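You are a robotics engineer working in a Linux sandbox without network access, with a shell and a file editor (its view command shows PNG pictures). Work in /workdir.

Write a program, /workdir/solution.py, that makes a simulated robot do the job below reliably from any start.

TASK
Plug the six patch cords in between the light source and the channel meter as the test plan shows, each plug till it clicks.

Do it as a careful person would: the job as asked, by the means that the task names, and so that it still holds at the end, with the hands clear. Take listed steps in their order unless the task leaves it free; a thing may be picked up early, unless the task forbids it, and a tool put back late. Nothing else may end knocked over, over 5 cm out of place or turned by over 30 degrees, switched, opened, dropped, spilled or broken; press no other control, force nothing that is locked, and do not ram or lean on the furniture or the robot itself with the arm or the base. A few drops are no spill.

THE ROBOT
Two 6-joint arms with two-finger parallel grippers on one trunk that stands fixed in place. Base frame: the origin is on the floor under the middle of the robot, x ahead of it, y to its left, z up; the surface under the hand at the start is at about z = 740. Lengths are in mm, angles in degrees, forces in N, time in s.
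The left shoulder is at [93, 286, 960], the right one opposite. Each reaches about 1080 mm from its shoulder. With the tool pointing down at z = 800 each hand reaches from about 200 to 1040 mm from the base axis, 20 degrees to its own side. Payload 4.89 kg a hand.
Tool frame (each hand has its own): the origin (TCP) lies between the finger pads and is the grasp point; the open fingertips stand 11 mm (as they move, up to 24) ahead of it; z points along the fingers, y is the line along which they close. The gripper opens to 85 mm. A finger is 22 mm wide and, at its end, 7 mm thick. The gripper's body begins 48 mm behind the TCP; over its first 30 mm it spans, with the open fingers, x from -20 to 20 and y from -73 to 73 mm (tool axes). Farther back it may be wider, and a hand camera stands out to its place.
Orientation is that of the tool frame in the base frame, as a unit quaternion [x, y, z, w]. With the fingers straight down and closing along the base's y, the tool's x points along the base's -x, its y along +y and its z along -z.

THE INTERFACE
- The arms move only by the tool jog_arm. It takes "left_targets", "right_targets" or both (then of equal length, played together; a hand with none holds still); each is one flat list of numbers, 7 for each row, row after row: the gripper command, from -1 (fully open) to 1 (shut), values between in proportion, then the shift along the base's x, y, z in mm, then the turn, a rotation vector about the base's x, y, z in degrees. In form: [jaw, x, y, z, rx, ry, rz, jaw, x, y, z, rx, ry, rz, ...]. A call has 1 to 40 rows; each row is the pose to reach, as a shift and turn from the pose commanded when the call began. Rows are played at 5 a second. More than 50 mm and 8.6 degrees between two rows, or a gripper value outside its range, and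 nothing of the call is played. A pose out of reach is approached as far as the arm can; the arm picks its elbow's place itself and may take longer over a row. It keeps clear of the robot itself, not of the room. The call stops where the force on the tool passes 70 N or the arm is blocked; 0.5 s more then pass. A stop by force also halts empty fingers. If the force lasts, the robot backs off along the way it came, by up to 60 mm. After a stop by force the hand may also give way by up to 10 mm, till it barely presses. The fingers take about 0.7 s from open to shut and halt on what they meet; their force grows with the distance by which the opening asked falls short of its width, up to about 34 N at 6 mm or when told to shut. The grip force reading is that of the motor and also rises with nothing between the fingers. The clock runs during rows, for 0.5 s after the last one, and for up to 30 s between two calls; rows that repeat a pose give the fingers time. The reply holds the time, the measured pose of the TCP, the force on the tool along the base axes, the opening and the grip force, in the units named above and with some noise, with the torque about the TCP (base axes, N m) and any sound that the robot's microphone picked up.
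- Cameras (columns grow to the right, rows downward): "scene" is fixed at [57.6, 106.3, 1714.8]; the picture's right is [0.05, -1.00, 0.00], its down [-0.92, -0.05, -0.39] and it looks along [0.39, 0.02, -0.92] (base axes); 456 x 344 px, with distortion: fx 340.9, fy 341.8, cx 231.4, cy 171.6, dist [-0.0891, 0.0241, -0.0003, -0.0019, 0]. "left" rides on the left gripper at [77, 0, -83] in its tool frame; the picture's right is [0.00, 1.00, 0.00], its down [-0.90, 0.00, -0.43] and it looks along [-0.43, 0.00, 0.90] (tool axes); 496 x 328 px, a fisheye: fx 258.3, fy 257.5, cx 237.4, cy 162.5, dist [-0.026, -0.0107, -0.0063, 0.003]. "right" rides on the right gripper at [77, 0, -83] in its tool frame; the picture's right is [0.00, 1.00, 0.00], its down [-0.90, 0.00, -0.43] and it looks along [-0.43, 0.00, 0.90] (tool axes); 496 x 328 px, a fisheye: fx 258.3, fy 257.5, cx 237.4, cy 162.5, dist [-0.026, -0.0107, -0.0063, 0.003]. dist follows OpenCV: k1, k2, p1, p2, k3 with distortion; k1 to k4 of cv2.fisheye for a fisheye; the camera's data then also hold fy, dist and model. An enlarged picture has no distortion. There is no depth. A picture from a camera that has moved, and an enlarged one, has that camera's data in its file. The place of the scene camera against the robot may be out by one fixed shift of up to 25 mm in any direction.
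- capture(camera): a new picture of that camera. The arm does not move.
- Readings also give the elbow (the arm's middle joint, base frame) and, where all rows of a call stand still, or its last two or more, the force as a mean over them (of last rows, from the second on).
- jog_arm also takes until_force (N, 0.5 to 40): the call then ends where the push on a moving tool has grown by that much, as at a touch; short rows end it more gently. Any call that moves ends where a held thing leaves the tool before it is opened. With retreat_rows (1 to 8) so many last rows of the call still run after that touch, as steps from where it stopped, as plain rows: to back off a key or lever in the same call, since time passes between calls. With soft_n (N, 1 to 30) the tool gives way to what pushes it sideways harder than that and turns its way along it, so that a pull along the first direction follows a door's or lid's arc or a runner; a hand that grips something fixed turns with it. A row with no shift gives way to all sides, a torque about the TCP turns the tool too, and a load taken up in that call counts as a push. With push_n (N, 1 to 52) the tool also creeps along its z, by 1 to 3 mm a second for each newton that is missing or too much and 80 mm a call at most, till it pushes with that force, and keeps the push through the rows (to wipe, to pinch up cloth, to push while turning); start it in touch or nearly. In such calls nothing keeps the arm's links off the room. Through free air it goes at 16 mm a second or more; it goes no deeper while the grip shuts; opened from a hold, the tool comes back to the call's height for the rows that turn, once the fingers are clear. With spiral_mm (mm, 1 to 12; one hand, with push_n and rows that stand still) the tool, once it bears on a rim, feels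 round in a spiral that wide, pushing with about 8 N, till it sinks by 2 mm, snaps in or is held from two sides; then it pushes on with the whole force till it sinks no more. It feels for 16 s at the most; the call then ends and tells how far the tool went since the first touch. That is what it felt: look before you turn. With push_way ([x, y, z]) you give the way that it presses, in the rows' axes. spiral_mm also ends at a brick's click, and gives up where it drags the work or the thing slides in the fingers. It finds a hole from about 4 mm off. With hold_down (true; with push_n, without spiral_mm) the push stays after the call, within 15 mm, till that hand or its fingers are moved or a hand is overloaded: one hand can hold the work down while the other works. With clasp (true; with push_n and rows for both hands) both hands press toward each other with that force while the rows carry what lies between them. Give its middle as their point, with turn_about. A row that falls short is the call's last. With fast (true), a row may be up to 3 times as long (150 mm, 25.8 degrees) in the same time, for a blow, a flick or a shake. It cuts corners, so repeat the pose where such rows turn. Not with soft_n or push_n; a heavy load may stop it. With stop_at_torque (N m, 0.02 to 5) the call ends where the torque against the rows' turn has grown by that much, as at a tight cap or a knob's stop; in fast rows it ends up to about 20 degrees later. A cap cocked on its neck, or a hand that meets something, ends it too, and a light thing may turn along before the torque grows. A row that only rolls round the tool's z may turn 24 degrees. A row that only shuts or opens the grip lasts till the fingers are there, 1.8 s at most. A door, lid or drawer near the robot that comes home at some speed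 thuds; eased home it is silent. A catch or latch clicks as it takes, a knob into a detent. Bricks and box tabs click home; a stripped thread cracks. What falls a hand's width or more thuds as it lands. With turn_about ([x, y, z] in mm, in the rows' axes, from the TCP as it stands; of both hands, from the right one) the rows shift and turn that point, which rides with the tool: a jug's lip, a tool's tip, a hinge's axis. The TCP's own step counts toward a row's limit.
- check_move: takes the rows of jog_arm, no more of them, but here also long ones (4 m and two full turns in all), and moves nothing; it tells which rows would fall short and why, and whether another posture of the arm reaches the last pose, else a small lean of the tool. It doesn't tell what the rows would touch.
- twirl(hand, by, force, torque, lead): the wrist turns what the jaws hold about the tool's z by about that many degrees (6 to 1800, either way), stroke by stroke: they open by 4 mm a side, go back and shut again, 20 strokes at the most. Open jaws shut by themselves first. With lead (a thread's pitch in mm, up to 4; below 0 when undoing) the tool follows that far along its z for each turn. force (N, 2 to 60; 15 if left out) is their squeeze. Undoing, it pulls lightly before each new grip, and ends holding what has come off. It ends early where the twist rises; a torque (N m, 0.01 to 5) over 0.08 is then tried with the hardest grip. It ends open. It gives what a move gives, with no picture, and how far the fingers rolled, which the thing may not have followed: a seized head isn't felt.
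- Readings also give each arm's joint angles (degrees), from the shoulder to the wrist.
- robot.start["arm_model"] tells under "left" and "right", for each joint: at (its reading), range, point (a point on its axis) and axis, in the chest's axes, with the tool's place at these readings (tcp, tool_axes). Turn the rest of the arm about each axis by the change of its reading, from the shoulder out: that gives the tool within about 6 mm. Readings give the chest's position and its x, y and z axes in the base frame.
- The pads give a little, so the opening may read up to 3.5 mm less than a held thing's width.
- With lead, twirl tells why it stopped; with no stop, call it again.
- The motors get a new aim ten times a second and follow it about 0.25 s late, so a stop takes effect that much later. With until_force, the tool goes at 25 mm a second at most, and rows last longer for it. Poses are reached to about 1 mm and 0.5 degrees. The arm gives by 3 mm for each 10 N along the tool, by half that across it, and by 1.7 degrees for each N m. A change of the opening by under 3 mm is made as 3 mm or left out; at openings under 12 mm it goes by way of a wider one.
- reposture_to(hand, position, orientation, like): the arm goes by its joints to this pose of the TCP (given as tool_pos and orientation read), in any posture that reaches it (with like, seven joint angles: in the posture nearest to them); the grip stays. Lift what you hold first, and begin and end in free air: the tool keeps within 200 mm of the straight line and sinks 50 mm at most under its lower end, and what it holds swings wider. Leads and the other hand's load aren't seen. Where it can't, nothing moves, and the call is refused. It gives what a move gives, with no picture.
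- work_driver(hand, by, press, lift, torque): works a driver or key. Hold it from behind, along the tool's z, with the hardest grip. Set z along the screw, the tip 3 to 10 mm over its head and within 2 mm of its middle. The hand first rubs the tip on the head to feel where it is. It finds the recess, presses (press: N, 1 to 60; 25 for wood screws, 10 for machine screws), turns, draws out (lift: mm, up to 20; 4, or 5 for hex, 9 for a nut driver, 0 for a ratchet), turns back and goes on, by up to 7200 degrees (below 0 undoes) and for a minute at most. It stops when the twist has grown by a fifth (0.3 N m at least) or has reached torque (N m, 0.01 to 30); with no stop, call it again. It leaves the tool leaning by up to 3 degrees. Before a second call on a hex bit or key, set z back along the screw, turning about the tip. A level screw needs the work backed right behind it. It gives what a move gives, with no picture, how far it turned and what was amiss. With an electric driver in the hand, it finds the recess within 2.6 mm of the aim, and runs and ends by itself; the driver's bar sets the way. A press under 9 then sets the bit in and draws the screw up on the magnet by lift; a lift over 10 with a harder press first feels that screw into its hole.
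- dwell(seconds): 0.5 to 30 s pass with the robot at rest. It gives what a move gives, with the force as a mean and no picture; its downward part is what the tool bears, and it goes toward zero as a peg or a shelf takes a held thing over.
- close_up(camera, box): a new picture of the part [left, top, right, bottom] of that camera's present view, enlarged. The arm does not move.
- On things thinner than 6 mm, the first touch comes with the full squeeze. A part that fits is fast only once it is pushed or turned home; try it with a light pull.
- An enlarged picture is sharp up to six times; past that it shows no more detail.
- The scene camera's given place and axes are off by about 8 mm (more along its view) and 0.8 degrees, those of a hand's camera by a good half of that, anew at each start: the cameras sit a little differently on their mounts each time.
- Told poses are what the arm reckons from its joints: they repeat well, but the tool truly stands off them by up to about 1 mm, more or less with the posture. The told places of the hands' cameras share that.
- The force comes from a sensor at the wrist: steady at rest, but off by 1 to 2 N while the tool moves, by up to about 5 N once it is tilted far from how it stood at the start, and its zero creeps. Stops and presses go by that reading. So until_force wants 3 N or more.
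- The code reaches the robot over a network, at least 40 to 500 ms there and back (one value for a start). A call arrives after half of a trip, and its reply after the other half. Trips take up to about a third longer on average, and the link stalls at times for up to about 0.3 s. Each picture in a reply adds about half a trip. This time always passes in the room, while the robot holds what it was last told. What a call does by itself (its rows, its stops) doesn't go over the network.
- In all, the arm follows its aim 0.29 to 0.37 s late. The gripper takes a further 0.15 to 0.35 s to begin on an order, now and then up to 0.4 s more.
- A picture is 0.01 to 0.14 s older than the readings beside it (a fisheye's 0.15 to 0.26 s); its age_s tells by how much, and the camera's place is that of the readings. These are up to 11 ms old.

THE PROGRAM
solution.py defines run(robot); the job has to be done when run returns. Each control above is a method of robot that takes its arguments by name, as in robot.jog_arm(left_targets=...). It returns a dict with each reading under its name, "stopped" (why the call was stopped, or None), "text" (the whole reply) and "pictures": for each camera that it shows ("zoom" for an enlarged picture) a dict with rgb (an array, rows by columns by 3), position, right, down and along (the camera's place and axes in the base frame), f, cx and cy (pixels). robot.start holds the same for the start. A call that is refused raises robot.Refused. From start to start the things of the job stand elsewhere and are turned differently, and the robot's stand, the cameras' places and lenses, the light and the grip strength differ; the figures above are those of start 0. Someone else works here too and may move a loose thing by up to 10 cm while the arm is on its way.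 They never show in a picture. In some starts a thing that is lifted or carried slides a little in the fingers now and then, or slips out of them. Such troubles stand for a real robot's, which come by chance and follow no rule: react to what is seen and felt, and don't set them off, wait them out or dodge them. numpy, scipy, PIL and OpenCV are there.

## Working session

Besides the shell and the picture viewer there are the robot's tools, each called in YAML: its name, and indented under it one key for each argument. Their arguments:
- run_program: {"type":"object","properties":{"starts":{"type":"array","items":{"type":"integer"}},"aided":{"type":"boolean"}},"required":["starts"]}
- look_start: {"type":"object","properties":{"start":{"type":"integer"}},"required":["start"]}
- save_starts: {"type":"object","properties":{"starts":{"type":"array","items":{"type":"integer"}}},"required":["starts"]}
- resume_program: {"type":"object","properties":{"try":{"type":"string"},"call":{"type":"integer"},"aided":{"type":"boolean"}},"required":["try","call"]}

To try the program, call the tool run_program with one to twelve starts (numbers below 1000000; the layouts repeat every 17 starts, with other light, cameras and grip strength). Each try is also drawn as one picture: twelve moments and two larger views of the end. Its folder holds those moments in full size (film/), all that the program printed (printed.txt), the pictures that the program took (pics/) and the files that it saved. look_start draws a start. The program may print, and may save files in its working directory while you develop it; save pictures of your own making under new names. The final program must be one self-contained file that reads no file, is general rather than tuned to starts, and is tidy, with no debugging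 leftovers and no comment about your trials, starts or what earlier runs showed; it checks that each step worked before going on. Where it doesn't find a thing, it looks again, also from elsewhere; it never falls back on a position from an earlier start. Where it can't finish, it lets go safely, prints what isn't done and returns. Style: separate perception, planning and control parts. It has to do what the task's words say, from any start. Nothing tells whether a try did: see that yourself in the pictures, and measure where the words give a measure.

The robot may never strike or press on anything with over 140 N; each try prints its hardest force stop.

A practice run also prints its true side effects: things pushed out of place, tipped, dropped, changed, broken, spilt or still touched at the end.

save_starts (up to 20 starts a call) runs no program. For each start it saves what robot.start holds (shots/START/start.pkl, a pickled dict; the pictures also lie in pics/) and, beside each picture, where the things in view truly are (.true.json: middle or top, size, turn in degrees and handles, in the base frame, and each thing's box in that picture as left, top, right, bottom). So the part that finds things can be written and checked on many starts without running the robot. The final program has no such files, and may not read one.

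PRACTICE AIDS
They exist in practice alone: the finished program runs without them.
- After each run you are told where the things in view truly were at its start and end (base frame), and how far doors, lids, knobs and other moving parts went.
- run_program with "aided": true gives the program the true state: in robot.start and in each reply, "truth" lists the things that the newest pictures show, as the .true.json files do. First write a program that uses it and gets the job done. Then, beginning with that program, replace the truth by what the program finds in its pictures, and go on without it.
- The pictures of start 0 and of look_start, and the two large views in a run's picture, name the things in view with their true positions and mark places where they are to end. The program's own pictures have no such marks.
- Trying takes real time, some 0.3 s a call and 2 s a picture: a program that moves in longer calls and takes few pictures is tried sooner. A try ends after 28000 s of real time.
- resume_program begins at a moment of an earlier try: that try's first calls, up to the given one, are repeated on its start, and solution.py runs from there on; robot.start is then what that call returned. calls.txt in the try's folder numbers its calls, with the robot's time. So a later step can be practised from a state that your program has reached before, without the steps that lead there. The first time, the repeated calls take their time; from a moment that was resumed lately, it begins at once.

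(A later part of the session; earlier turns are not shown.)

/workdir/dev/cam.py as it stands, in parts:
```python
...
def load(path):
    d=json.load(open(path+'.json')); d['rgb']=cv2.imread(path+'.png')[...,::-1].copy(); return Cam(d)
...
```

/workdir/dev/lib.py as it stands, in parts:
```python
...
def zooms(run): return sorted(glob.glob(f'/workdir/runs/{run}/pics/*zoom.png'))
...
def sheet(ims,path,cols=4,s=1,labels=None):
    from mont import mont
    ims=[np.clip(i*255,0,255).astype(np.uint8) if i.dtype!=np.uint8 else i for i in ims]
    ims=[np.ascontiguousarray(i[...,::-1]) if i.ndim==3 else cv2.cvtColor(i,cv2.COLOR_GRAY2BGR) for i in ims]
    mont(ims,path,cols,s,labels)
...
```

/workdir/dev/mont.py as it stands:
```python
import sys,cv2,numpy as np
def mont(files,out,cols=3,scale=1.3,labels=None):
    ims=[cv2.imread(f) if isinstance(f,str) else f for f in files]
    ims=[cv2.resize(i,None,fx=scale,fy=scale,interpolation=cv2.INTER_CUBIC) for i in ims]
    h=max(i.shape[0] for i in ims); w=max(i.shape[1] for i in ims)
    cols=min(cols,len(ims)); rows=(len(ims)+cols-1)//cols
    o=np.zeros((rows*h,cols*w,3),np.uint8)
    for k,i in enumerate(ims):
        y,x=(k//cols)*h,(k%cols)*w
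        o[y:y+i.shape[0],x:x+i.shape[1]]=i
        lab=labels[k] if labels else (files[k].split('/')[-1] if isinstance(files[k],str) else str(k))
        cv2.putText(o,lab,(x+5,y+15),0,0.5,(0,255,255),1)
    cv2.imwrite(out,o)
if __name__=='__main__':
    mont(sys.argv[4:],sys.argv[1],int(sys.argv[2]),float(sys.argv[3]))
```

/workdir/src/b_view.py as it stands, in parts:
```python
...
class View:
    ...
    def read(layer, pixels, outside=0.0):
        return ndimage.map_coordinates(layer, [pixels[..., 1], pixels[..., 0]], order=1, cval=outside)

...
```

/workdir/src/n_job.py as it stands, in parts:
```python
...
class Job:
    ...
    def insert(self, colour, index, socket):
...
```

run_program:
  starts: [0,18,22]
  aided: true

```text
start 0: the program ran to its end; ended at 596 s after 402 calls; force stops 14, the hardest at 100 N; side effects: none; picture: runs/010_start0/film.png
truly, at the start (base frame, mm): orange patch cord middle [318.0, 304.0, 742.0]; orange plug middle [455.0, 322.0, 745.0], turned -93.0 degrees; orange plug middle [452.0, 274.0, 745.0], turned -93.0 degrees; blue patch cord middle [347.0, 202.0, 742.0]; blue plug middle [484.0, 220.0, 745.0], turned -93.0 degrees; blue plug middle [481.0, 172.0, 745.0], turned -93.0 degrees; teal patch cord middle [306.0, 76.0, 742.0]; teal plug middle [433.0, 129.0, 745.0], turned -77.0 degrees; teal plug middle [444.0, 82.0, 745.0], turned -77.0 degrees; green patch cord middle [315.0, -65.0, 742.0]; green plug middle [421.0, 22.0, 745.0], turned -67.0 degrees; green plug middle [446.0, -20.0, 745.0], turned -62.0 degrees; purple patch cord middle [329.0, -77.0, 743.0]; purple plug middle [467.0, -68.0, 745.0], turned -98.0 degrees; purple plug middle [461.0, -117.0, 745.0], turned -95.0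 degrees; yellow patch cord middle [333.0, -243.0, 742.0]
truly, at the end (base frame, mm): orange patch cord middle [429.0, 40.0, 796.0]; orange plug middle [515.0, 188.0, 748.0], turned 98.0 degrees; orange plug middle [504.0, -105.0, 795.0], turned -157.0 degrees; blue patch cord middle [382.0, 125.0, 748.0]; blue plug middle [529.0, 118.0, 784.0], turned -92.0 degrees; blue plug middle [482.0, 172.0, 745.0], turned -92.0 degrees; teal patch cord middle [409.0, 68.0, 752.0]; teal plug middle [433.0, 129.0, 745.0], turned -77.0 degrees; teal plug middle [550.0, 70.0, 785.0], turned -163.0 degrees; green patch cord middle [412.0, 12.0, 748.0]; green plug middle [426.0, 63.0, 748.0], turned -67.0 degrees; green plug middle [570.0, 73.0, 763.0], turned -104.0 degrees; purple patch cord middle [474.0, 171.0, 758.0]; purple plug middle [451.0, 46.0, 750.0], turned 51.0 degrees; purple plug middle [480.0, 98.0, 763.0], turned -117.0 degrees; yellow patch cord middle [437.0, 132.0, 750.0]
plugged 4
real 935 s, in calls 916 s

start 18: the program ran to its end; ended at 716 s after 439 calls; force stops 2, the hardest at 253 N; side effects: none; picture: runs/010_start18/film.png
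truly, at the start (base frame, mm): orange patch cord middle [326.0, 319.0, 742.0]; orange plug middle [463.0, 301.0, 745.0], turned -108.0 degrees; orange plug middle [448.0, 255.0, 745.0], turned -108.0 degrees; blue patch cord middle [347.0, 215.0, 742.0]; blue plug middle [483.0, 193.0, 745.0], turned -108.0 degrees; blue plug middle [467.0, 148.0, 745.0], turned -113.0 degrees; teal patch cord middle [369.0, 134.0, 742.0]; teal plug middle [500.0, 90.0, 745.0], turned -120.0 degrees; teal plug middle [477.0, 47.0, 745.0], turned -120.0 degrees; green patch cord middle [344.0, -90.0, 742.0]; green plug middle [461.0, -16.0, 745.0], turned -69.0 degrees; green plug middle [477.0, -61.0, 745.0], turned -70.0 degrees; purple patch cord middle [339.0, -133.0, 743.0]; purple plug middle [476.0, -110.0, 745.0], turned -89.0 degrees; purple plug middle [473.0, -157.0, 745.0], turned -92.0 degrees; yellow patch cord middle [343.0, -223.0, 742.0]
truly, at the end (base frame, mm): orange patch cord middle [396.0, 146.0, 757.0]; orange plug middle [529.0, 162.0, 784.0], turned -89.0 degrees; orange plug middle [519.0, 163.0, 794.0], turned -90.0 degrees; blue patch cord middle [385.0, 54.0, 747.0]; blue plug middle [518.0, 49.0, 748.0], turned -91.0 degrees; blue plug middle [519.0, 64.0, 747.0], turned -90.0 degrees; teal patch cord middle [381.0, 172.0, 750.0]; teal plug middle [529.0, 234.0, 785.0], turned -88.0 degrees; teal plug middle [477.0, 47.0, 745.0], turned -120.0 degrees; green patch cord middle [410.0, 7.0, 756.0]; green plug middle [530.0, 90.0, 785.0], turned -88.0 degrees; green plug middle [543.0, -69.0, 785.0], turned -97.0 degrees; purple patch cord middle [370.0, -182.0, 749.0]; purple plug middle [476.0, -110.0, 745.0], turned -88.0 degrees; purple plug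 middle [521.0, -215.0, 785.0], turned -89.0 degrees; yellow patch cord middle [392.0, -117.0, 757.0]
plugged 3
real 945 s, in calls 925 s

start 22: the program ran to its end; ended at 996 s after 490 calls; force stops 23, the hardest at 239 N; side effects: none; picture: runs/010_start22/film.png
truly, at the start (base frame, mm): orange patch cord middle [361.0, 307.0, 742.0]; orange plug middle [498.0, 322.0, 745.0], turned -94.0 degrees; orange plug middle [495.0, 274.0, 745.0], turned -94.0 degrees; blue patch cord middle [380.0, 217.0, 742.0]; blue plug middle [517.0, 231.0, 745.0], turned -94.0 degrees; blue plug middle [514.0, 183.0, 745.0], turned -94.0 degrees; teal patch cord middle [368.0, 115.0, 742.0]; teal plug middle [506.0, 121.0, 745.0], turned -98.0 degrees; teal plug middle [499.0, 73.0, 745.0], turned -98.0 degrees; green patch cord middle [371.0, -13.0, 742.0]; green plug middle [506.0, 17.0, 745.0], turned -88.0 degrees; green plug middle [508.0, -31.0, 745.0], turned -88.0 degrees; purple patch cord middle [383.0, -96.0, 742.0]; purple plug middle [517.0, -67.0, 745.0], turned -88.0 degrees; purple plug middle [519.0, -115.0, 745.0], turned -88.0 degrees; yellow patch cord middle [361.0, -173.0, 742.0]
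truly, at the end (base frame, mm): orange patch cord middle [452.0, 194.0, 747.0]; orange plug middle [580.0, 210.0, 745.0], turned -81.0 degrees; orange plug middle [587.0, 218.0, 756.0], turned -94.0 degrees; blue patch cord middle [458.0, 153.0, 747.0]; blue plug middle [573.0, 102.0, 748.0], turned -103.0 degrees; blue plug middle [587.0, 100.0, 757.0], turned -109.0 degrees; teal patch cord middle [499.0, 171.0, 755.0]; teal plug middle [596.0, 292.0, 785.0], turned -88.0 degrees; teal plug middle [553.0, 30.0, 785.0], turned -146.0 degrees; green patch cord middle [466.0, 86.0, 756.0]; green plug middle [575.0, 140.0, 745.0], turned -84.0 degrees; green plug middle [583.0, 49.0, 785.0], turned -146.0 degrees; purple patch cord middle [361.0, -92.0, 742.0]; purple plug middle [486.0, -21.0, 746.0], turned -44.0 degrees; purple plug middle [454.0, -39.0, 748.0], turned -35.0 degrees; yellow patch cord middle [358.0, -172.0, 742.0]
plugged 3
real 1417 s, in calls 1399 s
```

```bash
cd /workdir && cut -c1-230 runs/010_start0/log.txt | head -64
```

```text
  17 cal left [1.45 -0.64 -3.13] [542.66 187.78 784.35] 0.41 0.12
  31 cal right [-0.80 -5.35 4.75] [533.90 -76.96 784.48] -1.73 0.12
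  38 overview vi1.00(468,-67,-8) ye1.00(465,-219,20) or1.00(455,322,-2) ye1.00(448,-174,20) gr1.00(440,-21,28) bl1.00(484,221,-2) vi1.00(457,-118,-4) aq1.00(433,131,14) bl1.00(481,173,-2) or1.00(452,273,-2) aq1.00(444,84,12) gr1.0
  39 ===== aqua 1 2 left
  41 above [458.80 85.04 745.50] 12.75 0.85
  43 behind [458.38 84.79 745.50] 12.73 0.92 both [458.94 84.99 745.02] [12.76 -0.59 0.41] 0.82
  45 down [-0.22 -0.10 0.46] [-1.01 -0.16 0.38] None
  47 gripped 13.70 [-1.08 0.21 0.34] [-0.17 -0.42 0.00] 0.65 free [0.62 0.01 -0.33] [0.02 -1.05 0.22] 0.64
  49 carried 13.70 [-2.20 0.10 -0.60]  None
  50 panel [-1.80 -1.37 0.30] -0.13 784.78 101
  52 inhand [1.21 0.00 -0.46] [0.11 -1.09 0.34] 0.65 socket [0.00 -0.26 -0.19] 24 [-1.64 -0.20 -0.60]
  53 start [-13.32 0.51 -0.39]
  54 enter [-10.41 0.40 0.01] [0.61 -0.36 0.29] stopped in row 6 (left hand): the force on the tool changed by as much as was asked; the commanded pose now lies on the row's line, as far along as the tool got
  57 spiral [-5.33 -0.14 0.28] [-6.30 -0.25 2.31] stopped in row 7 (left hand): it sank and bears again, or is held from two sides; the commanded pose is now the measured one 
  58   push -5.00 [-5.20 -0.12 0.30] [3.02 -2.99 -1.19] 
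  59   push -6.00 [-5.14 -0.23 0.25] [0.70 -1.44 0.08] 
  60   push -7.00 [-5.19 -0.23 0.31] [-2.44 -0.79 0.63] 
  61   push -8.00 [-5.13 -0.18 0.36] [-5.11 -0.47 1.01] 
  62   push -9.00 [-5.22 -0.18 0.38] [-8.00 -0.11 1.41] 
  63   push -10.00 [-5.16 -0.18 0.43] [-10.87 0.31 1.77] 
  64   push -11.00 [-5.01 -0.21 0.39] [-13.49 0.60 1.99] 
  65   push -12.00 [-2.56 -0.38 -0.07] [-11.61 0.42 1.52] 
  66   push -13.00 [-2.16 -0.35 -0.07] [-10.19 -1.70 1.41] 
  67   push -14.00 [-2.10 -0.32 -0.01] [-13.48 0.81 2.13] 
  78 overview ye1.00(448,-176,20) vi1.00(460,-115,-8) bl1.00(482,171,-4) ye1.00(466,-221,20) or1.00(452,274,-2) aq1.00(432,132,12) or1.00(455,322,-2) bl1.00(483,223,-2) gr1.00(445,-18,28) gr1.00(419,25,24) vi1.00(464,-71,-8) aq0.6
  79 ===== aqua 1 2 right
  81 above [515.24 -52.05 745.50] 178.09 0.12
  83 behind [514.21 -52.56 745.50] 178.19 0.11 both [514.17 -52.91 751.08] [179.27 -7.24 -19.23] 0.07
  86 down [-52.39 -63.05 134.96] [0.10 0.60 1.70] None
  88 gripped 0.00 [0.36 0.62 1.44] [5.08 -0.96 0.00] 0.09 free [1.63 0.02 0.50] [0.01 -1.98 -0.01] 0.10
  96 overview bl1.00(482,222,-2) ye1.00(470,-218,20) bl1.00(482,173,-2) ye1.00(453,-173,20) gr1.00(446,-18,28) vi1.00(461,-116,-6) aq1.00(433,131,14) or1.00(454,321,-2) vi1.00(468,-68,-8) gr1.00(420,23,22) or1.00(452,273,-2) aq0.6
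  96 ===== green 1 1 right
  98 above [460.04 -11.92 745.50] 28.15 0.91
 100 behind [460.03 -11.85 745.50] 28.16 0.93 both [459.99 -11.92 745.53] [28.13 0.72 -0.21] 0.92
 102 down [-0.21 0.28 0.36] [1.59 -0.40 -0.48] None
 104 gripped 13.70 [1.68 -0.35 -0.15] [-0.20 1.18 0.00] 0.63 free [1.44 0.02 -0.89] [-0.02 -0.93 -0.08] 0.67
 106 carried 0.00 [1.70 -0.10 -1.10]  stopped in row 5 (right hand): the held thing left the tool; the commanded pose is now the measured one
 107 panel [1.02 0.21 -0.01] -0.48 784.78 62
 109 inhand [-0.02 0.49 1.15] [0.08 -0.90 -0.01] 0.02 socket [0.00 -0.33 -0.38] 10 [0.69 0.04 -0.11]
 110 start [-13.14 0.02 0.32]
 111 enter [-8.26 0.42 0.12] [0.71 0.29 -0.20] None
 112   push -5.00 [-6.26 0.60 0.52] [0.51 0.33 0.05] 
 113   push -6.00 [-5.27 0.74 0.32] [0.59 0.78 0.40] 
 114   push -7.00 [-4.36 0.58 0.12] [0.23 0.91 0.18] 
 115   push -8.00 [-3.37 0.82 0.12] [0.03 0.88 0.29] 
 116   push -9.00 [-2.26 0.76 0.22] [0.10 0.54 0.07] 
 117   push -10.00 [-1.24 0.10 0.22] [-0.21 0.72 0.06] 
 118   push -11.00 [-0.24 0.14 0.12] [-0.36 0.81 0.34] 
 119   push -12.00 [0.86 0.19 0.32] [0.13 0.93 0.15] 
 120   push -13.00 [1.96 0.23 0.12] [-0.14 0.58 0.01] 
 121   push -14.00 [2.85 0.47 0.22] [-0.75 0.79 0.38] 
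 132 overview bl1.00(481,173,-2) ye1.00(465,-221,20) gr1.00(450,-15,24) vi1.00(464,-71,-8) vi1.00(462,-116,-6) ye1.00(449,-175,20) bl1.00(483,221,-2) or1.00(454,322,-2) aq1.00(432,129,12) or1.00(452,274,-2) gr1.00(420,23,22) aq0.6
 132 ===== green 1 1 right
 134 above [468.87 -6.10 745.50] 23.09 0.75
 136 behind [468.72 -6.19 745.50] 23.13 0.93 both [468.53 -6.25 745.62] [23.13 0.62 0.13] 0.92
 138 down [0.33 -0.09 0.26] [0.38 0.31 0.23] None
 140 gripped 13.70 [0.37 0.40 0.35] [-0.56 0.44 0.00] 0.63 free [1.71 0.03 -1.05] [-0.01 -1.18 0.07] 0.65
 142 carried 13.70 [1.20 0.20 -0.60]  None
 143 panel [0.74 1.52 -0.73] 0.67 784.05 86
 145 inhand [2.77 0.24 -1.43] [-0.08 -1.17 0.23] 0.66 socket [0.00 0.02 0.47] 24 [0.96 0.04 -0.45]
 146 start [-12.62 -0.63 0.79]
 147 enter [-8.74 -0.02 1.09] [-2.74 0.22 3.16] None
 148   push -5.00 [-7.18 -0.01 0.95] [-4.75 0.38 3.20] 
 149   push -6.00 [-6.68 -0.13 0.95] [-5.80 2.27 3.45] 
```

View /workdir/runs/010_start0/film.png

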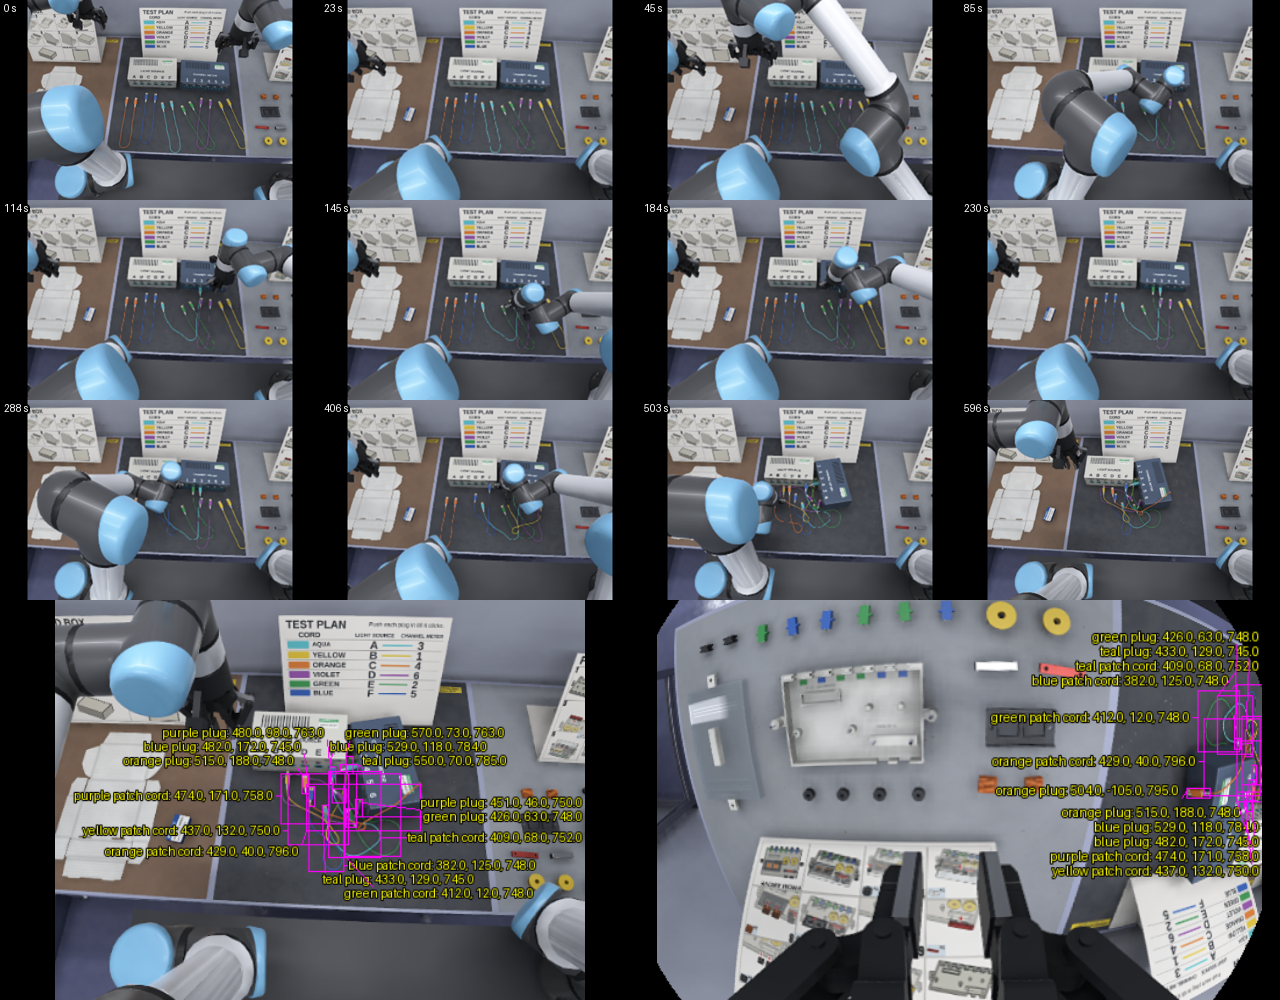

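```bash
cd /workdir && for s in 0 18 22; do echo "#### $s"; grep -v -E "overview|above|behind|start|  push" runs/010_start$s/log.txt | sed -E 's/stopped in row ([0-9]+) \((left|right) hand\): /STOP\1 /; s/; the commanded.*//; s/the force on the tool changed by as much as was asked/force/' | cut -c1-150 | head -$([ $s = 0 ] && echo 52 || echo 44) | tail -n +$([ $s = 0 ] && echo 27 || echo 1); done
```

```text
#### 0
 147 enter [-8.74 -0.02 1.09] [-2.74 0.22 3.16] None
 167 ===== blue 0 5 left
 173 down [-0.40 0.71 9.26] [-2.30 -0.70 0.90] STOP4 force
 175 gripped 0.00 [-3.00 0.02 1.52] [0.04 1.37 0.00] 0.08 free [-0.71 0.09 -2.05] [-0.66 6.62 -0.05] 0.08
 183 ===== blue 0 5 left
 189 down [-0.33 -0.01 0.26] [-2.05 -0.39 0.56] None
 191 gripped 13.70 [-2.15 -0.37 0.63] [0.22 -0.33 0.00] 0.63 free [1.10 -0.03 -0.62] [0.00 -1.37 -0.41] 0.61
 193 carried 13.70 [-2.30 0.70 -0.90]  None
 194 panel [-0.50 0.04 0.11] 0.07 784.46 100
 196 inhand [2.46 -0.37 -1.01] [-0.10 -5.43 -0.24] 0.70 socket [0.00 -0.02 0.07] 24 [-1.65 -0.05 -0.17]
 198 enter [-9.17 0.39 -0.75] [-2.67 -0.57 0.41] None
 220 ===== violet 1 5 right
 226 down [1.03 0.50 9.16] [0.20 0.00 0.50] STOP4 force
 228 gripped 0.00 [0.54 -0.11 -0.18] [0.12 -0.73 0.00] 0.09 free [-0.60 -0.24 -2.94] [-0.18 8.18 -0.01] 0.10
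 236 ===== violet 1 5 right
 242 down [0.04 -0.67 0.46] [1.13 -0.51 0.49] None
 244 gripped 13.70 [1.09 -0.69 0.52] [-0.22 0.20 0.00] 0.63 free [1.19 0.03 -0.71] [-0.01 -1.06 0.06] 0.63
 246 carried 13.70 [0.70 0.10 -0.60]  None
 247 panel [-0.21 -0.30 0.46] 0.03 784.51 103
 249 inhand [2.03 -0.11 -0.99] [0.14 -3.57 -0.04] 0.66 socket [0.00 0.12 0.26] 24 [1.13 0.35 -0.28]
 251 enter [-9.33 -0.04 0.06] [-3.94 0.75 1.57] None
 271 ===== yellow 1 0 right
 277 down [0.55 -0.26 0.76] [1.28 0.85 -0.32] None
 279 gripped 13.70 [1.13 0.94 -0.28] [-0.24 -0.12 0.00] 0.64 free [1.26 0.01 -0.72] [-0.02 -1.29 0.16] 0.66
 281 carried 13.70 [0.00 0.10 -1.60]  None
 282 panel [0.12 -0.19 0.08] -0.01 784.59 70
#### 18
  17 cal left [-2.04 -0.53 5.13] [545.51 146.87 785.51] -0.54 0.12
  31 cal right [3.15 -3.18 5.13] [553.18 -125.59 784.67] -6.84 0.10
  39 ===== aqua 0 0 left
  45 down [0.36 0.00 0.06] [0.01 0.13 0.90] None
  47 gripped 13.70 [-0.18 0.06 1.17] [0.53 0.56 0.00] 0.58 free [-0.84 -0.02 0.70] [-0.02 -0.91 0.21] 0.64
  49 carried 13.70 [-0.20 0.00 -0.30]  None
  50 panel [0.45 0.05 -0.23] -0.05 785.28 102
  52 inhand [-0.09 -0.08 0.43] [0.00 -1.10 -0.05] 0.66 socket [0.00 0.08 0.44] 27 [0.56 0.20 0.51]
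  54 enter [-8.19 -0.22 -0.50] [-1.10 -0.16 -1.40] None
  75 ===== aqua 0 0 left
  82 down [-30.10 -9.84 98.16] [0.12 0.11 -0.67] None
  84 gripped 0.00 [0.12 0.18 -0.67] [0.00 0.00 0.00] 0.00 free [0.00 0.00 0.00] [0.00 0.00 0.00] 0.00
  93 ===== green 1 1 right
  99 down [0.01 0.19 0.06] [-0.11 0.42 -0.36] None
 101 gripped 13.70 [-0.18 0.39 -0.37] [-0.13 0.58 0.00] 0.63 free [1.57 -0.03 -0.88] [0.05 -1.83 -0.16] 0.78
 103 carried 13.70 [0.00 0.00 -1.00]  None
 104 panel [-0.04 0.32 0.22] 0.02 784.89 100
 106 inhand [2.17 0.06 -1.64] [-0.02 -1.66 -0.25] 0.72 socket [0.00 -0.23 -0.32] 27 [-0.33 0.00 -0.66]
 108 enter [-9.44 0.14 0.06] [-3.17 -0.33 0.37] None
 127 ===== green 0 4 right
 133 down [0.44 0.20 -0.24] [0.32 0.01 -0.14] None
 135 gripped 13.70 [0.28 0.03 -0.07] [0.18 0.67 0.00] 0.59 free [1.00 -0.00 -0.48] [0.08 -1.56 0.55] 0.71
 137 carried 13.70 [0.00 -0.10 -0.30]  None
 138 panel [-1.33 -0.65 -0.45] -0.04 784.83 101
 140 inhand [2.27 0.08 -1.54] [0.27 -2.05 0.40] 0.71 socket [0.00 0.06 0.11] 28 [0.19 -0.10 -0.42]
 142 enter [-9.35 0.10 -0.05] [0.30 -0.19 0.52] STOP7 force
 145 spiral [-2.34 -0.01 0.46] [-7.02 -0.03 1.63] STOP7 it sank and bears again, or is held from two sides
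 167 ===== blue 0 5 left
 173 down [-0.22 0.61 -0.04] [0.48 0.26 0.60] None
 175 gripped 13.70 [0.40 0.44 0.49] [0.72 0.72 0.00] 0.51 free [0.02 0.05 0.12] [-0.03 -1.72 0.31] 0.62
 177 carried 13.70 [-0.10 0.70 0.20]  None
 178 panel [0.53 0.40 0.77] 0.22 785.60 83
 180 inhand [1.26 0.28 -0.44] [0.14 -2.22 0.06] 0.66 socket [0.00 -0.02 0.01] 22 [0.97 0.55 0.80]
 182 enter [-8.52 0.05 -0.54] [0.32 0.15 -1.60] None
 203 ===== blue 0 5 left
 209 down [-0.48 0.63 0.16] [-0.04 0.39 -0.67] None
 211 gripped 13.70 [-0.30 0.47 -0.38] [0.65 1.11 0.00] 0.53 free [-0.68 -0.05 0.58] [-0.07 -1.24 0.03] 0.63
 213 carried 13.70 [0.30 0.20 -0.50]  None
 214 panel [-0.03 0.09 0.10] 0.01 785.70 73
 216 inhand [3.62 0.21 -2.02] [-0.19 -7.32 -0.25] 0.60 socket [0.00 -0.06 -0.06] 14 [-4.86 2.48 13.49]
 218 enter [-12.29 0.18 5.94] [9.51 -0.15 -9.64] STOP6 force
 221 spiral [-7.97 0.69 6.75] [3.86 0.67 -5.61] STOP7 it sank and bears again, or is held from two sides
 243 ===== violet 1 5 right
 249 down [-0.50 -0.16 -0.04] [0.57 0.55 0.07] None
#### 22
  17 cal left [0.26 -2.07 -4.10] [601.52 195.49 784.94] 0.91 0.06
  31 cal right [-2.60 1.86 2.95] [605.69 -73.78 785.55] -5.08 0.09
  39 ===== aqua 1 2 left
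  45 down [-0.25 0.36 0.56] [-0.24 0.55 -0.04] None
  47 gripped 13.50 [-0.29 0.64 0.04] [0.24 -0.02 0.00] 0.58 free [0.27 -0.01 -0.04] [-0.00 -1.35 -0.09] 0.62
  49 carried 13.50 [-0.50 0.20 -0.10]  None
  50 panel [-0.40 -0.85 -0.59] -0.31 784.96 101
  52 inhand [0.92 -0.23 0.06] [-0.08 -1.12 0.02] 0.65 socket [0.00 0.06 0.17] 26 [0.34 0.43 0.11]
  54 enter [-8.74 -0.20 -0.37] [-2.02 0.71 -0.01] None
  75 ===== aqua 0 0 left
  81 down [0.07 -0.22 0.16] [0.27 0.25 0.48] None
  83 gripped 13.50 [0.30 0.25 0.49] [0.41 -0.38 0.00] 0.62 free [-0.05 -0.01 0.17] [-0.02 -1.17 -0.18] 0.63
  85 carried 13.50 [-0.80 0.00 -0.30]  None
  86 panel [0.25 -0.28 0.03] 0.02 784.97 104
  88 inhand [1.04 -0.27 -0.60] [-0.13 -1.31 -0.42] 0.66 socket [-0.00 0.14 -0.08] 23 [0.18 0.17 0.06]
  90 enter [-8.52 -0.17 -0.08] [-2.95 0.93 0.73] None
 112 ===== green 1 1 right
 118 down [0.15 -0.04 0.56] [0.67 -0.30 0.21] None
 120 gripped 13.50 [0.23 -0.36 -0.51] [-0.99 -0.99 0.00] 0.59 free [-0.29 0.03 0.41] [0.04 -0.86 0.19] 0.62
 122 carried 13.50 [-0.10 0.10 -1.00]  None
 123 panel [0.70 0.69 0.42] 0.25 785.38 82
 125 inhand [1.03 0.53 -0.32] [-0.13 -1.45 0.46] 0.76 socket [0.00 0.09 0.21] 23 [0.32 -0.35 -1.48]
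 127 enter [-8.92 -0.06 -0.17] [-0.68 -0.12 -0.94] None
 148 ===== green 0 4 right
 154 down [1.19 -0.91 0.56] [1.85 -1.77 0.83] None
 156 gripped 13.50 [3.35 -3.51 1.81] [1.03 -1.69 0.00] 0.56 free [-0.75 -0.05 0.66] [-0.10 -1.44 -0.37] 0.71
 158 carried 13.20 [-2.40 -8.00 -7.90]  None
 159 panel [2.39 1.24 -1.00] -1.14 783.97 23
 161 inhand [-0.02 0.10 0.13] [0.04 -1.60 0.17] 0.77 socket [0.00 -0.00 0.94] 14 [0.39 0.03 -1.05]
 163 enter [-10.51 -0.18 -0.40] [-6.45 0.33 1.04] STOP9 force
 166 spiral [-10.23 0.76 2.50] [-7.33 0.87 -0.40] None 
 188 ===== blue 0 5 left
 194 down [0.46 -0.30 0.36] [-0.14 0.42 -0.29] None
 196 gripped 13.50 [-0.08 0.40 -0.23] [0.37 -0.46 0.00] 0.56 free [0.75 0.00 -0.35] [-0.01 -1.81 -0.10] 0.62
 198 carried 13.50 [-0.30 0.80 -0.50]  None
 199 panel [-0.71 -1.13 0.23] -0.17 784.19 26
 201 inhand [3.02 -0.42 -1.72] [-0.04 -2.76 0.17] 0.77 socket [0.00 0.00 0.73] 7 [0.24 0.14 -0.13]
 203 enter [-10.57 -0.63 0.41] [-6.51 0.28 1.58] STOP9 force
 206 spiral [-10.59 -1.32 -3.02] [-7.43 -0.05 0.70] None 
 227 ===== blue 0 5 left
 233 down [5.13 -0.47 -1.04] [-0.58 -0.20 3.28] None
 235 gripped 13.50 [-2.80 2.98 6.21] [-0.19 -1.09 0.00] 0.68 free [0.03 0.00 0.09] [0.01 -0.64 0.00] 0.68
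 237 carried 13.50 [-1.10 -0.10 -0.30]  None
 238 panel [-2.27 -2.55 -2.56] 1.32 781.64 7
```

```bash
cd /workdir && cat > dev/calls.py <<'EOF'
import sys,pickle,numpy as np,re
run=sys.argv[1]; a=int(sys.argv[2]) if len(sys.argv)>2 else 1; b=int(sys.argv[3]) if len(sys.argv)>3 else 10**6
only=len(sys.argv)>4
start,calls=pickle.load(open(f'/workdir/runs/{run}/rec.pkl','rb'))
for i,(name,kw,r,dt) in enumerate(calls,1):
    if not a<=i<=b: continue
    side='left' if 'left_targets' in kw or kw.get('camera')=='left' or kw.get('hand')=='left' else 'right'
    note=' '.join(f'{k}={str(r[k])[:110]}' for k in r if r[k] and ('short' in k or k in('stopped','heard')))
    if only and (not note or 'as much as' in note): continue
    if name=='close_up': print(i,'zoom',kw['box']); continue
    t=kw.get(side+'_targets',[])
    print(i,name[:3],side[0],len(t)//7,np.round(t[-7:],1).tolist() if len(t) else '',{k:v for k,v in kw.items() if 'targets' not in k} or '',r.get(side+'_tool_pos'),r.get(side+'_wrist_force'),r.get(side+'_opening'),note,f'{dt:.0f}s')
EOF
for s in 0 18 22; do echo "## $s"; python3 dev/calls.py 010_start$s 1 260 only | grep -v "heard=snap" | cut -c1-260 | head -9; done
```

```text
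## 0
57 jog l 7 [1.0, 0.0, 0.0, 0.0, 0.0, 0.0, 0.0] {'push_n': 8, 'spiral_mm': 3, 'push_way': [0.9994763824408298, -0.03235677584358109, 0.0]} [506.1, -59.4, 807.4] [-1.7, -1.1, -0.7] 13.7 stopped=stopped in row 7 (left hand): it sank and bears again, or is held fr
106 jog r 12 [1.0, 46.3, -1.6, 87.7, 0.2, -0.0, -30.1]  [440.3, -22.0, 874.7] [1.7, -0.1, -1.1] 0.0 stopped=stopped in row 5 (right hand): the held thing left the tool; the commanded pose is now the measured one 5s
## 18
145 jog r 7 [1.0, 0.0, 0.0, 0.0, 0.0, 0.0, 0.0] {'push_n': 8, 'spiral_mm': 3, 'push_way': [0.9999391393665866, -0.011032568278069246, 0.0]} [520.8, 92.4, 806.9] [-0.4, -0.6, -1.7] 13.7 stopped=stopped in row 7 (right hand): it sank and bears again, or is held 
221 jog l 7 [1.0, 0.0, 0.0, 0.0, 0.0, 0.0, 0.0] {'push_n': 8, 'spiral_mm': 3, 'push_way': [0.9999752675093646, -0.007033091039839517, 0.0]} [515.0, 57.7, 815.1] [0.3, -0.1, 0.8] 13.7 stopped=stopped in row 7 (left hand): it sank and bears again, or is held fro
## 22
```

```bash
cd /workdir && p=runs/010_start0/pics; python3 dev/calls.py 010_start0 167 176 | cut -c1-200; python3 dev/calls.py 010_start0 222 227 | cut -c1-200; python3 dev/mont.py v/a.png 4 0.8 $p/169_zoom.png $p/171_zoom.png $p/175_zoom.png $p/224_zoom.png $p/228_zoom.png $p/191_zoom.png $p/196_zoom.png $p/194_zoom.png
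```

```text
167 jog r 19 [0.5, -12.3, -824.1, -52.1, -0.2, -5.3, 0.2]  [419.4, -539.8, 1090.0] [0.5, -0.4, 0.6] 22.3  3s
168 jog l 10 [0.5, 110.1, -318.9, -212.6, -0.1, -8.5, -2.0]  [529.9, 221.4, 878.0] [-1.7, -0.1, 0.5] 22.3  2s
169 zoom [195, 15, 277, 116]
170 jog l 5 [0.5, -52.5, 4.4, -65.7, -0.3, -6.5, -2.0]  [477.1, 225.6, 811.5] [-2.2, -0.4, -0.2] 22.3  1s
171 zoom [193, 99, 275, 203]
172 jog l 2 [0.5, 0.2, 2.9, -33.0, 0.0, -0.0, -5.4]  [477.4, 228.9, 778.6] [-2.4, -0.6, 0.1] 22.3  1s
173 jog l 6 [0.5, 0.0, 0.0, -12.0, -0.0, 0.0, 0.0] {'until_force': 8} [477.4, 229.1, 776.0] [-2.3, -0.7, 0.9] 22.3 stopped=stopped in row 4 (left hand): the force on the tool changed by as much as was
174 jog l 3 [1.0, 0.0, 0.0, 0.0, 0.0, 0.0, 0.0]  [477.6, 228.9, 776.1] [-3.1, 0.8, 2.3] 0.0  3s
175 zoom [191, 141, 273, 240]
176 jog l 2 [1.0, 0.0, 0.0, 20.0, 0.0, 0.0, 0.0]  [477.6, 228.9, 795.6] [-3.0, -0.4, -0.9] 0.0  1s
222 zoom [197, 15, 279, 116]
223 jog r 5 [0.5, -50.9, 4.2, -74.9, -0.6, -6.5, 1.8]  [455.6, -121.8, 812.2] [0.7, 0.0, -0.1] 22.3  1s
224 zoom [198, 103, 281, 210]
225 jog r 2 [0.5, -0.6, -2.1, -33.0, 0.0, -0.0, 3.9]  [455.5, -124.2, 779.2] [0.2, 0.3, 0.3] 22.3  1s
226 jog r 6 [0.5, 0.0, 0.0, -12.0, -0.0, 0.0, -0.0] {'until_force': 8} [456.2, -123.6, 775.9] [0.2, 0.0, 0.5] 22.3 stopped=stopped in row 4 (right hand): the force on the tool changed by as much as wa
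227 jog r 3 [1.0, 0.0, 0.0, 0.0, 0.0, 0.0, 0.0]  [456.1, -123.7, 776.1] [0.8, -0.3, -0.6] 0.0  2s[ WARN:0@0.007] global loadsave.cpp:275 findDecoder imread_('runs/010_start0/pics/169_zoom.png'): can't open/read file: check file path/integrity
[ WARN:0@0.007] global loadsave.cpp:275 findDecoder imread_('runs/010_start0/pics/171_zoom.png'): can't open/read file: check file path/integrity
[ WARN:0@0.007] global loadsave.cpp:275 findDecoder imread_('runs/010_start0/pics/175_zoom.png'): can't open/read file: check file path/integrity
[ WARN:0@0.007] global loadsave.cpp:275 findDecoder imread_('runs/010_start0/pics/224_zoom.png'): can't open/read file: check file path/integrity
[ WARN:0@0.021] global loadsave.cpp:275 findDecoder imread_('runs/010_start0/pics/196_zoom.png'): can't open/read file: check file path/integrity
[ WARN:0@0.021] global loadsave.cpp:275 findDecoder imread_('runs/010_start0/pics/194_zoom.png'): can't open/read file: check file path/integrity
Traceback (most recent call last):
  File "/workdir/dev/mont.py", line 15, in <module>
    mont(sys.argv[4:],sys.argv[1],int(sys.argv[2]),float(sys.argv[3]))
    ~~~~^^^^^^^^^^^^^^^^^^^^^^^^^^^^^^^^^^^^^^^^^^^^^^^^^^^^^^^^^^^^^^
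  File "/workdir/dev/mont.py", line 4, in mont
    ims=[cv2.resize(i,None,fx=scale,fy=scale,interpolation=cv2.INTER_CUBIC) for i in ims]
         ~~~~~~~~~~^^^^^^^^^^^^^^^^^^^^^^^^^^^^^^^^^^^^^^^^^^^^^^^^^^^^^^^^
cv2.error: OpenCV(4.12.0) /io/opencv/modules/imgproc/src/resize.cpp:4208: error: (-215:Assertion failed) !ssize.empty() in function 'resize'
```

View /workdir/v/a.png

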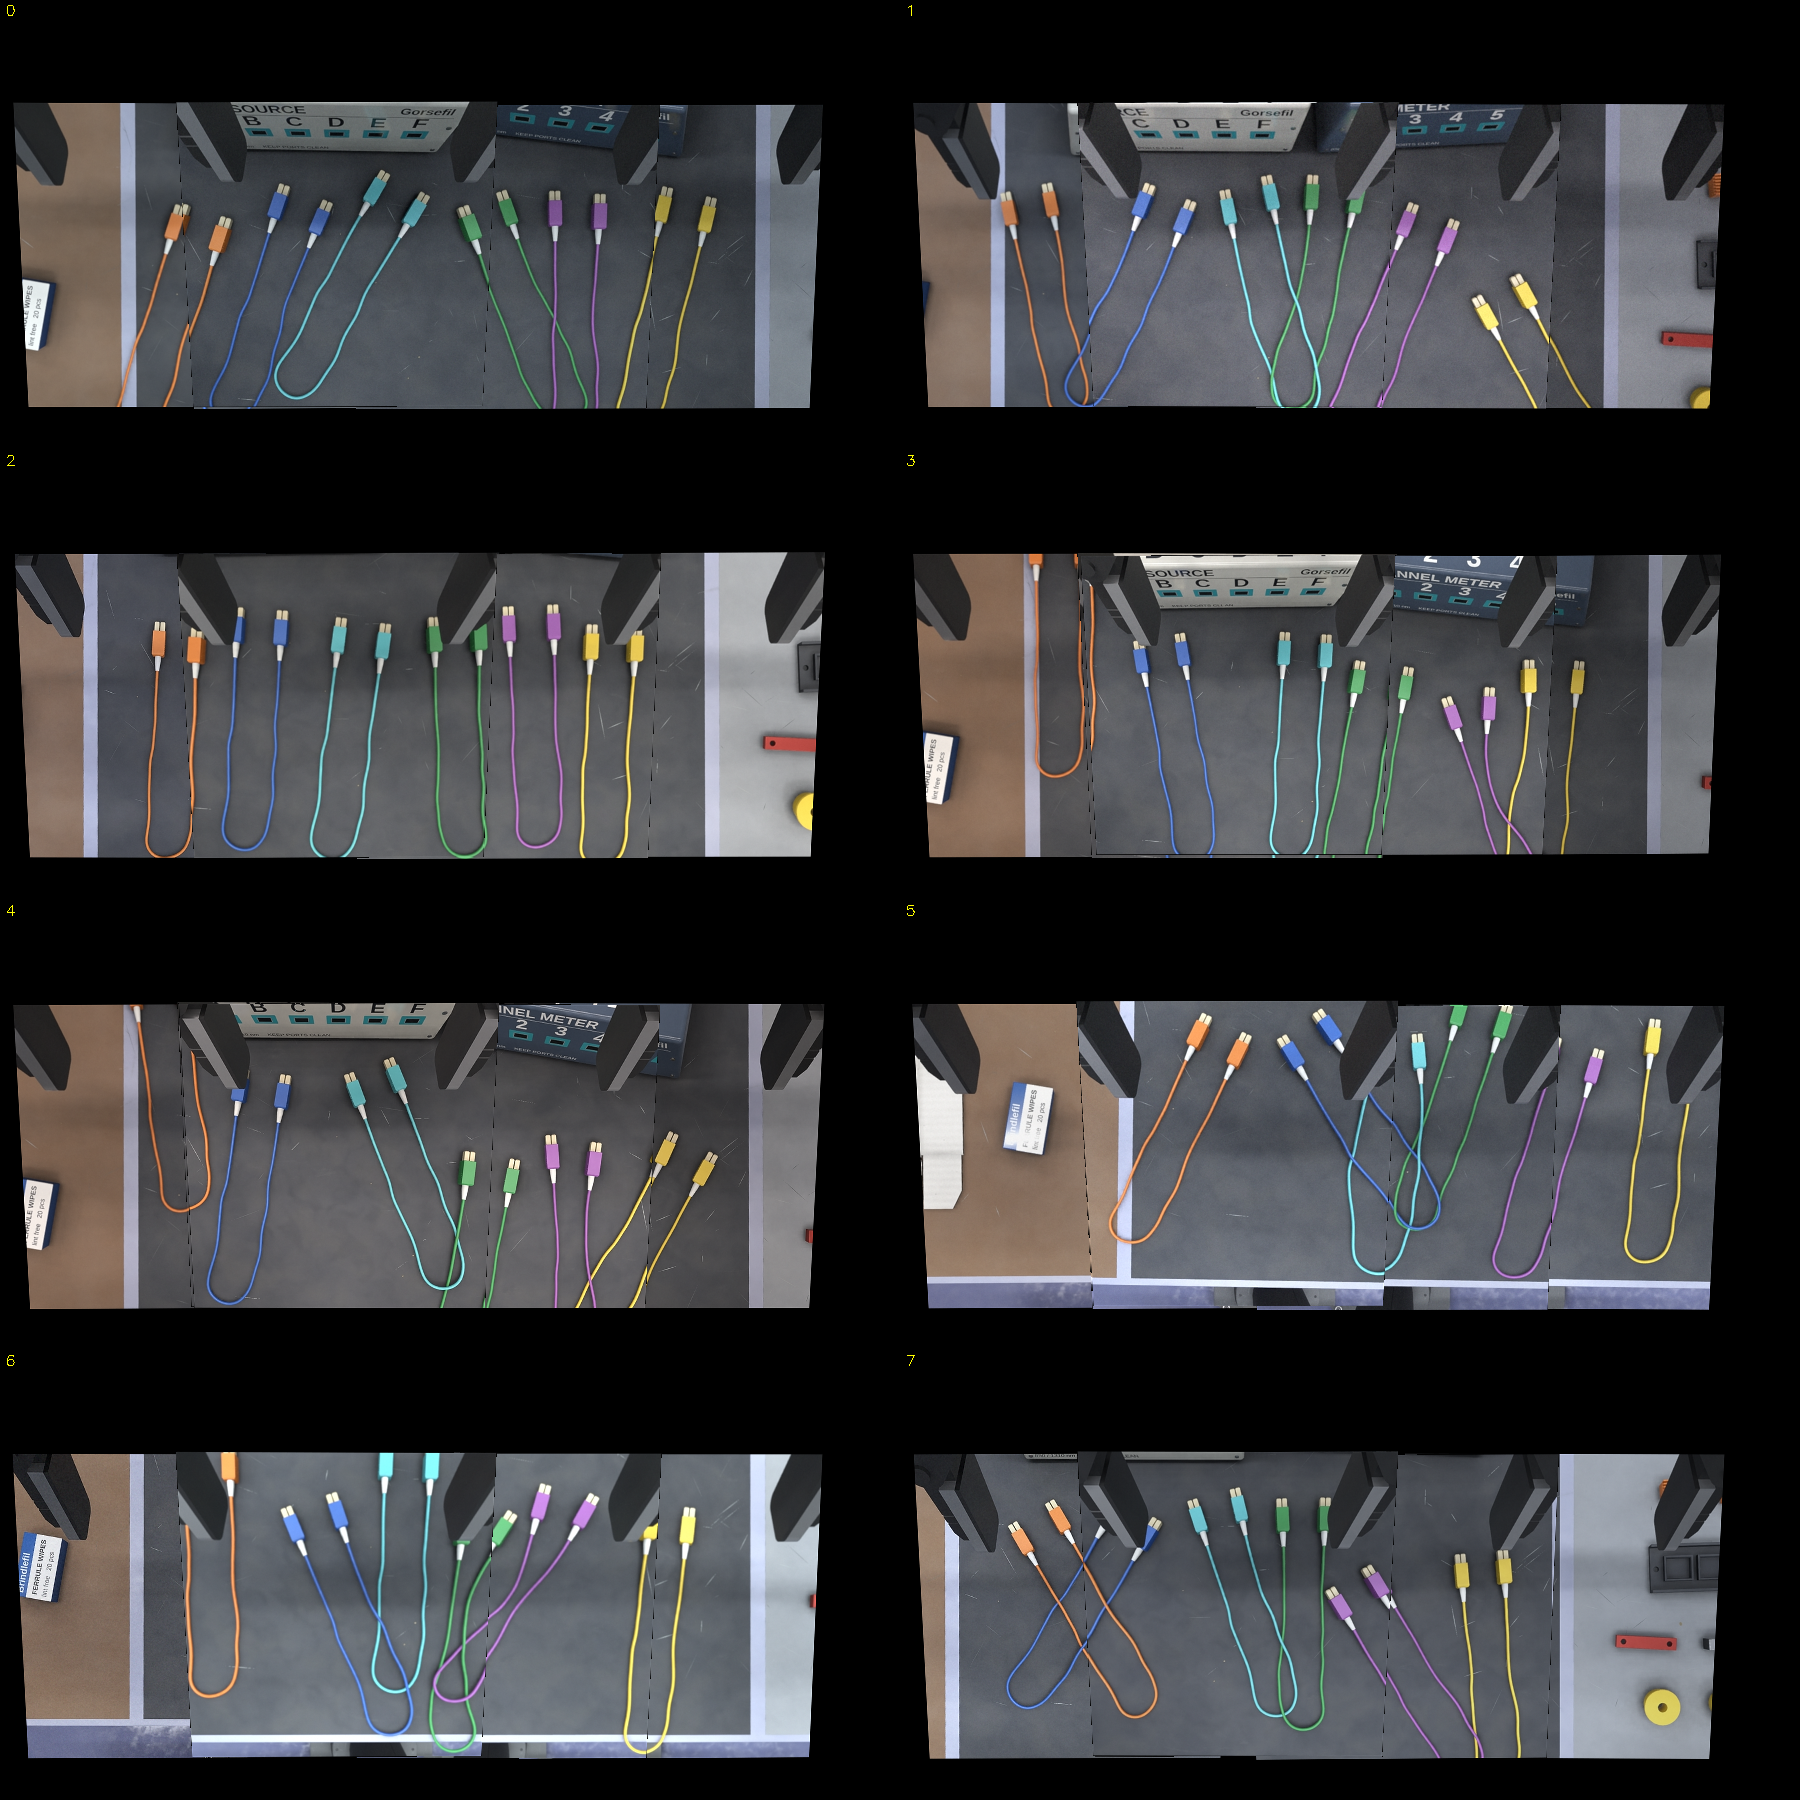

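```bash
cd /workdir && ls runs/010_start0/pics/*zoom.png | wc -l; ls runs/010_start0/pics/*zoom.png | xargs -n1 basename | tr '\n' ' ' | cut -c1-900; cat >> dev/lib.py <<'EOF'
class Rec:
    def __init__(s,run):
        s.run=run; s.start,s.calls=pickle.load(open(f'/workdir/runs/{run}/rec.pkl','rb'))
        s.idx=[i for i,c in enumerate(s.calls,1) if c[0]=='close_up']; s.files=zooms(run)
        s.files.sort(key=lambda f:int(os.path.basename(f).split('_')[0]))
        s.bypos={}
        for f in s.files:
            d=json.load(open(f[:-4]+'.json')); s.bypos[(tuple(np.round(d['position'],1)),round(d['f'],0),round(d['along'][0],3),round(d['along'][1],3))]=f
        s.log=open(f'/workdir/runs/{run}/log.txt').read().split('\n')
    def pic(s,i):
        p=dict(s.calls[i-1][2]['pictures']['zoom'])
        f=s.bypos.get((tuple(np.round(p['position'],1)),round(p['f'],0),round(p['along'][0],3),round(p['along'][1],3)))
        if f is None: return None
        p['rgb']=cv2.imread(f)[...,::-1].copy(); return p
    def show(s,ids,cols=4,scale=0.75,path='/workdir/v/a.png'):
        ids=[i for i in ids if i in s.idx and s.pic(i) is not None]
        sheet([s.pic(i)['rgb'] for i in ids],path,cols,scale,[str(i) for i in ids])
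EOF
cat > dev/show.py <<'EOF'
import sys; sys.path.insert(0,'/workdir/dev'); exec(open('/workdir/dev/lib.py').read())
if os.path.exists('/workdir/v/a.png'): os.remove('/workdir/v/a.png')
r=Rec(sys.argv[1]); ids=[]
for a in sys.argv[4:]:
    ids+=list(range(int(a.split('-')[0]),int(a.split('-')[-1])+1))
r.show(ids,int(sys.argv[2]),float(sys.argv[3]))
print(len(r.idx),len(r.files),[i for i in r.idx if r.pic(i) is None][:30])
EOF
python3 dev/show.py 010_start0 4 0.75 169 171 175 224 228 191 196 194
```

```text
119
004_zoom.png 005_zoom.png 006_zoom.png 008_zoom.png 011_zoom.png 013_zoom.png 015_zoom.png 018_zoom.png 020_zoom.png 025_zoom.png 028_zoom.png 030_zoom.png 032_zoom.png 035_zoom.png 037_zoom.png 041_zoom.png 043_zoom.png 046_zoom.png 050_zoom.png 053_zoom.png 058_zoom.png 061_zoom.png 064_zoom.png 067_zoom.png 087_zoom.png 090_zoom.png 093_zoom.png 095_zoom.png 099_zoom.png 101_zoom.png 107_zoom.png 112_zoom.png 114_zoom.png 116_zoom.png 119_zoom.png 121_zoom.png 125_zoom.png 129_zoom.png 131_zoom.png 150_zoom.png 153_zoom.png 155_zoom.png 157_zoom.png 160_zoom.png 162_zoom.png 166_zoom.png 170_zoom.png 172_zoom.png 188_zoom.png 191_zoom.png 193_zoom.png 195_zoom.png 199_zoom.png 201_zoom.png 205_zoom.png 210_zoom.png 212_zoom.png 214_zoom.png 216_zoom.png 218_zoom.png 223_zoom.png 226_zoom.png 228_zoom.png 246_zoom.png 249_zoom.png 251_zoom.png 253_zoom.png 257_zoom.png 259_zoom.png 263
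119 119 [38, 98, 125, 169, 175, 181, 196, 228, 267]
```

```bash
cd /workdir && python3 - <<'EOF'
s=open('dev/lib.py').read()
a=s.index("        s.bypos={}"); b=s.index("        s.log=")
s=s[:a]+s[b:]
a=s.index("        f=s.bypos.get"); b=s.index("        p['rgb']=cv2.imread(f)")
s=s[:a]+"        k=s.idx.index(i)\n        if k>=len(s.files): return None\n        f=s.files[k]\n"+s[b:]
open('dev/lib.py','w').write(s)
EOF
python3 dev/show.py 010_start0 4 0.75 169 171 175 224 228 191 196 194
```

```text
119 119 []
```

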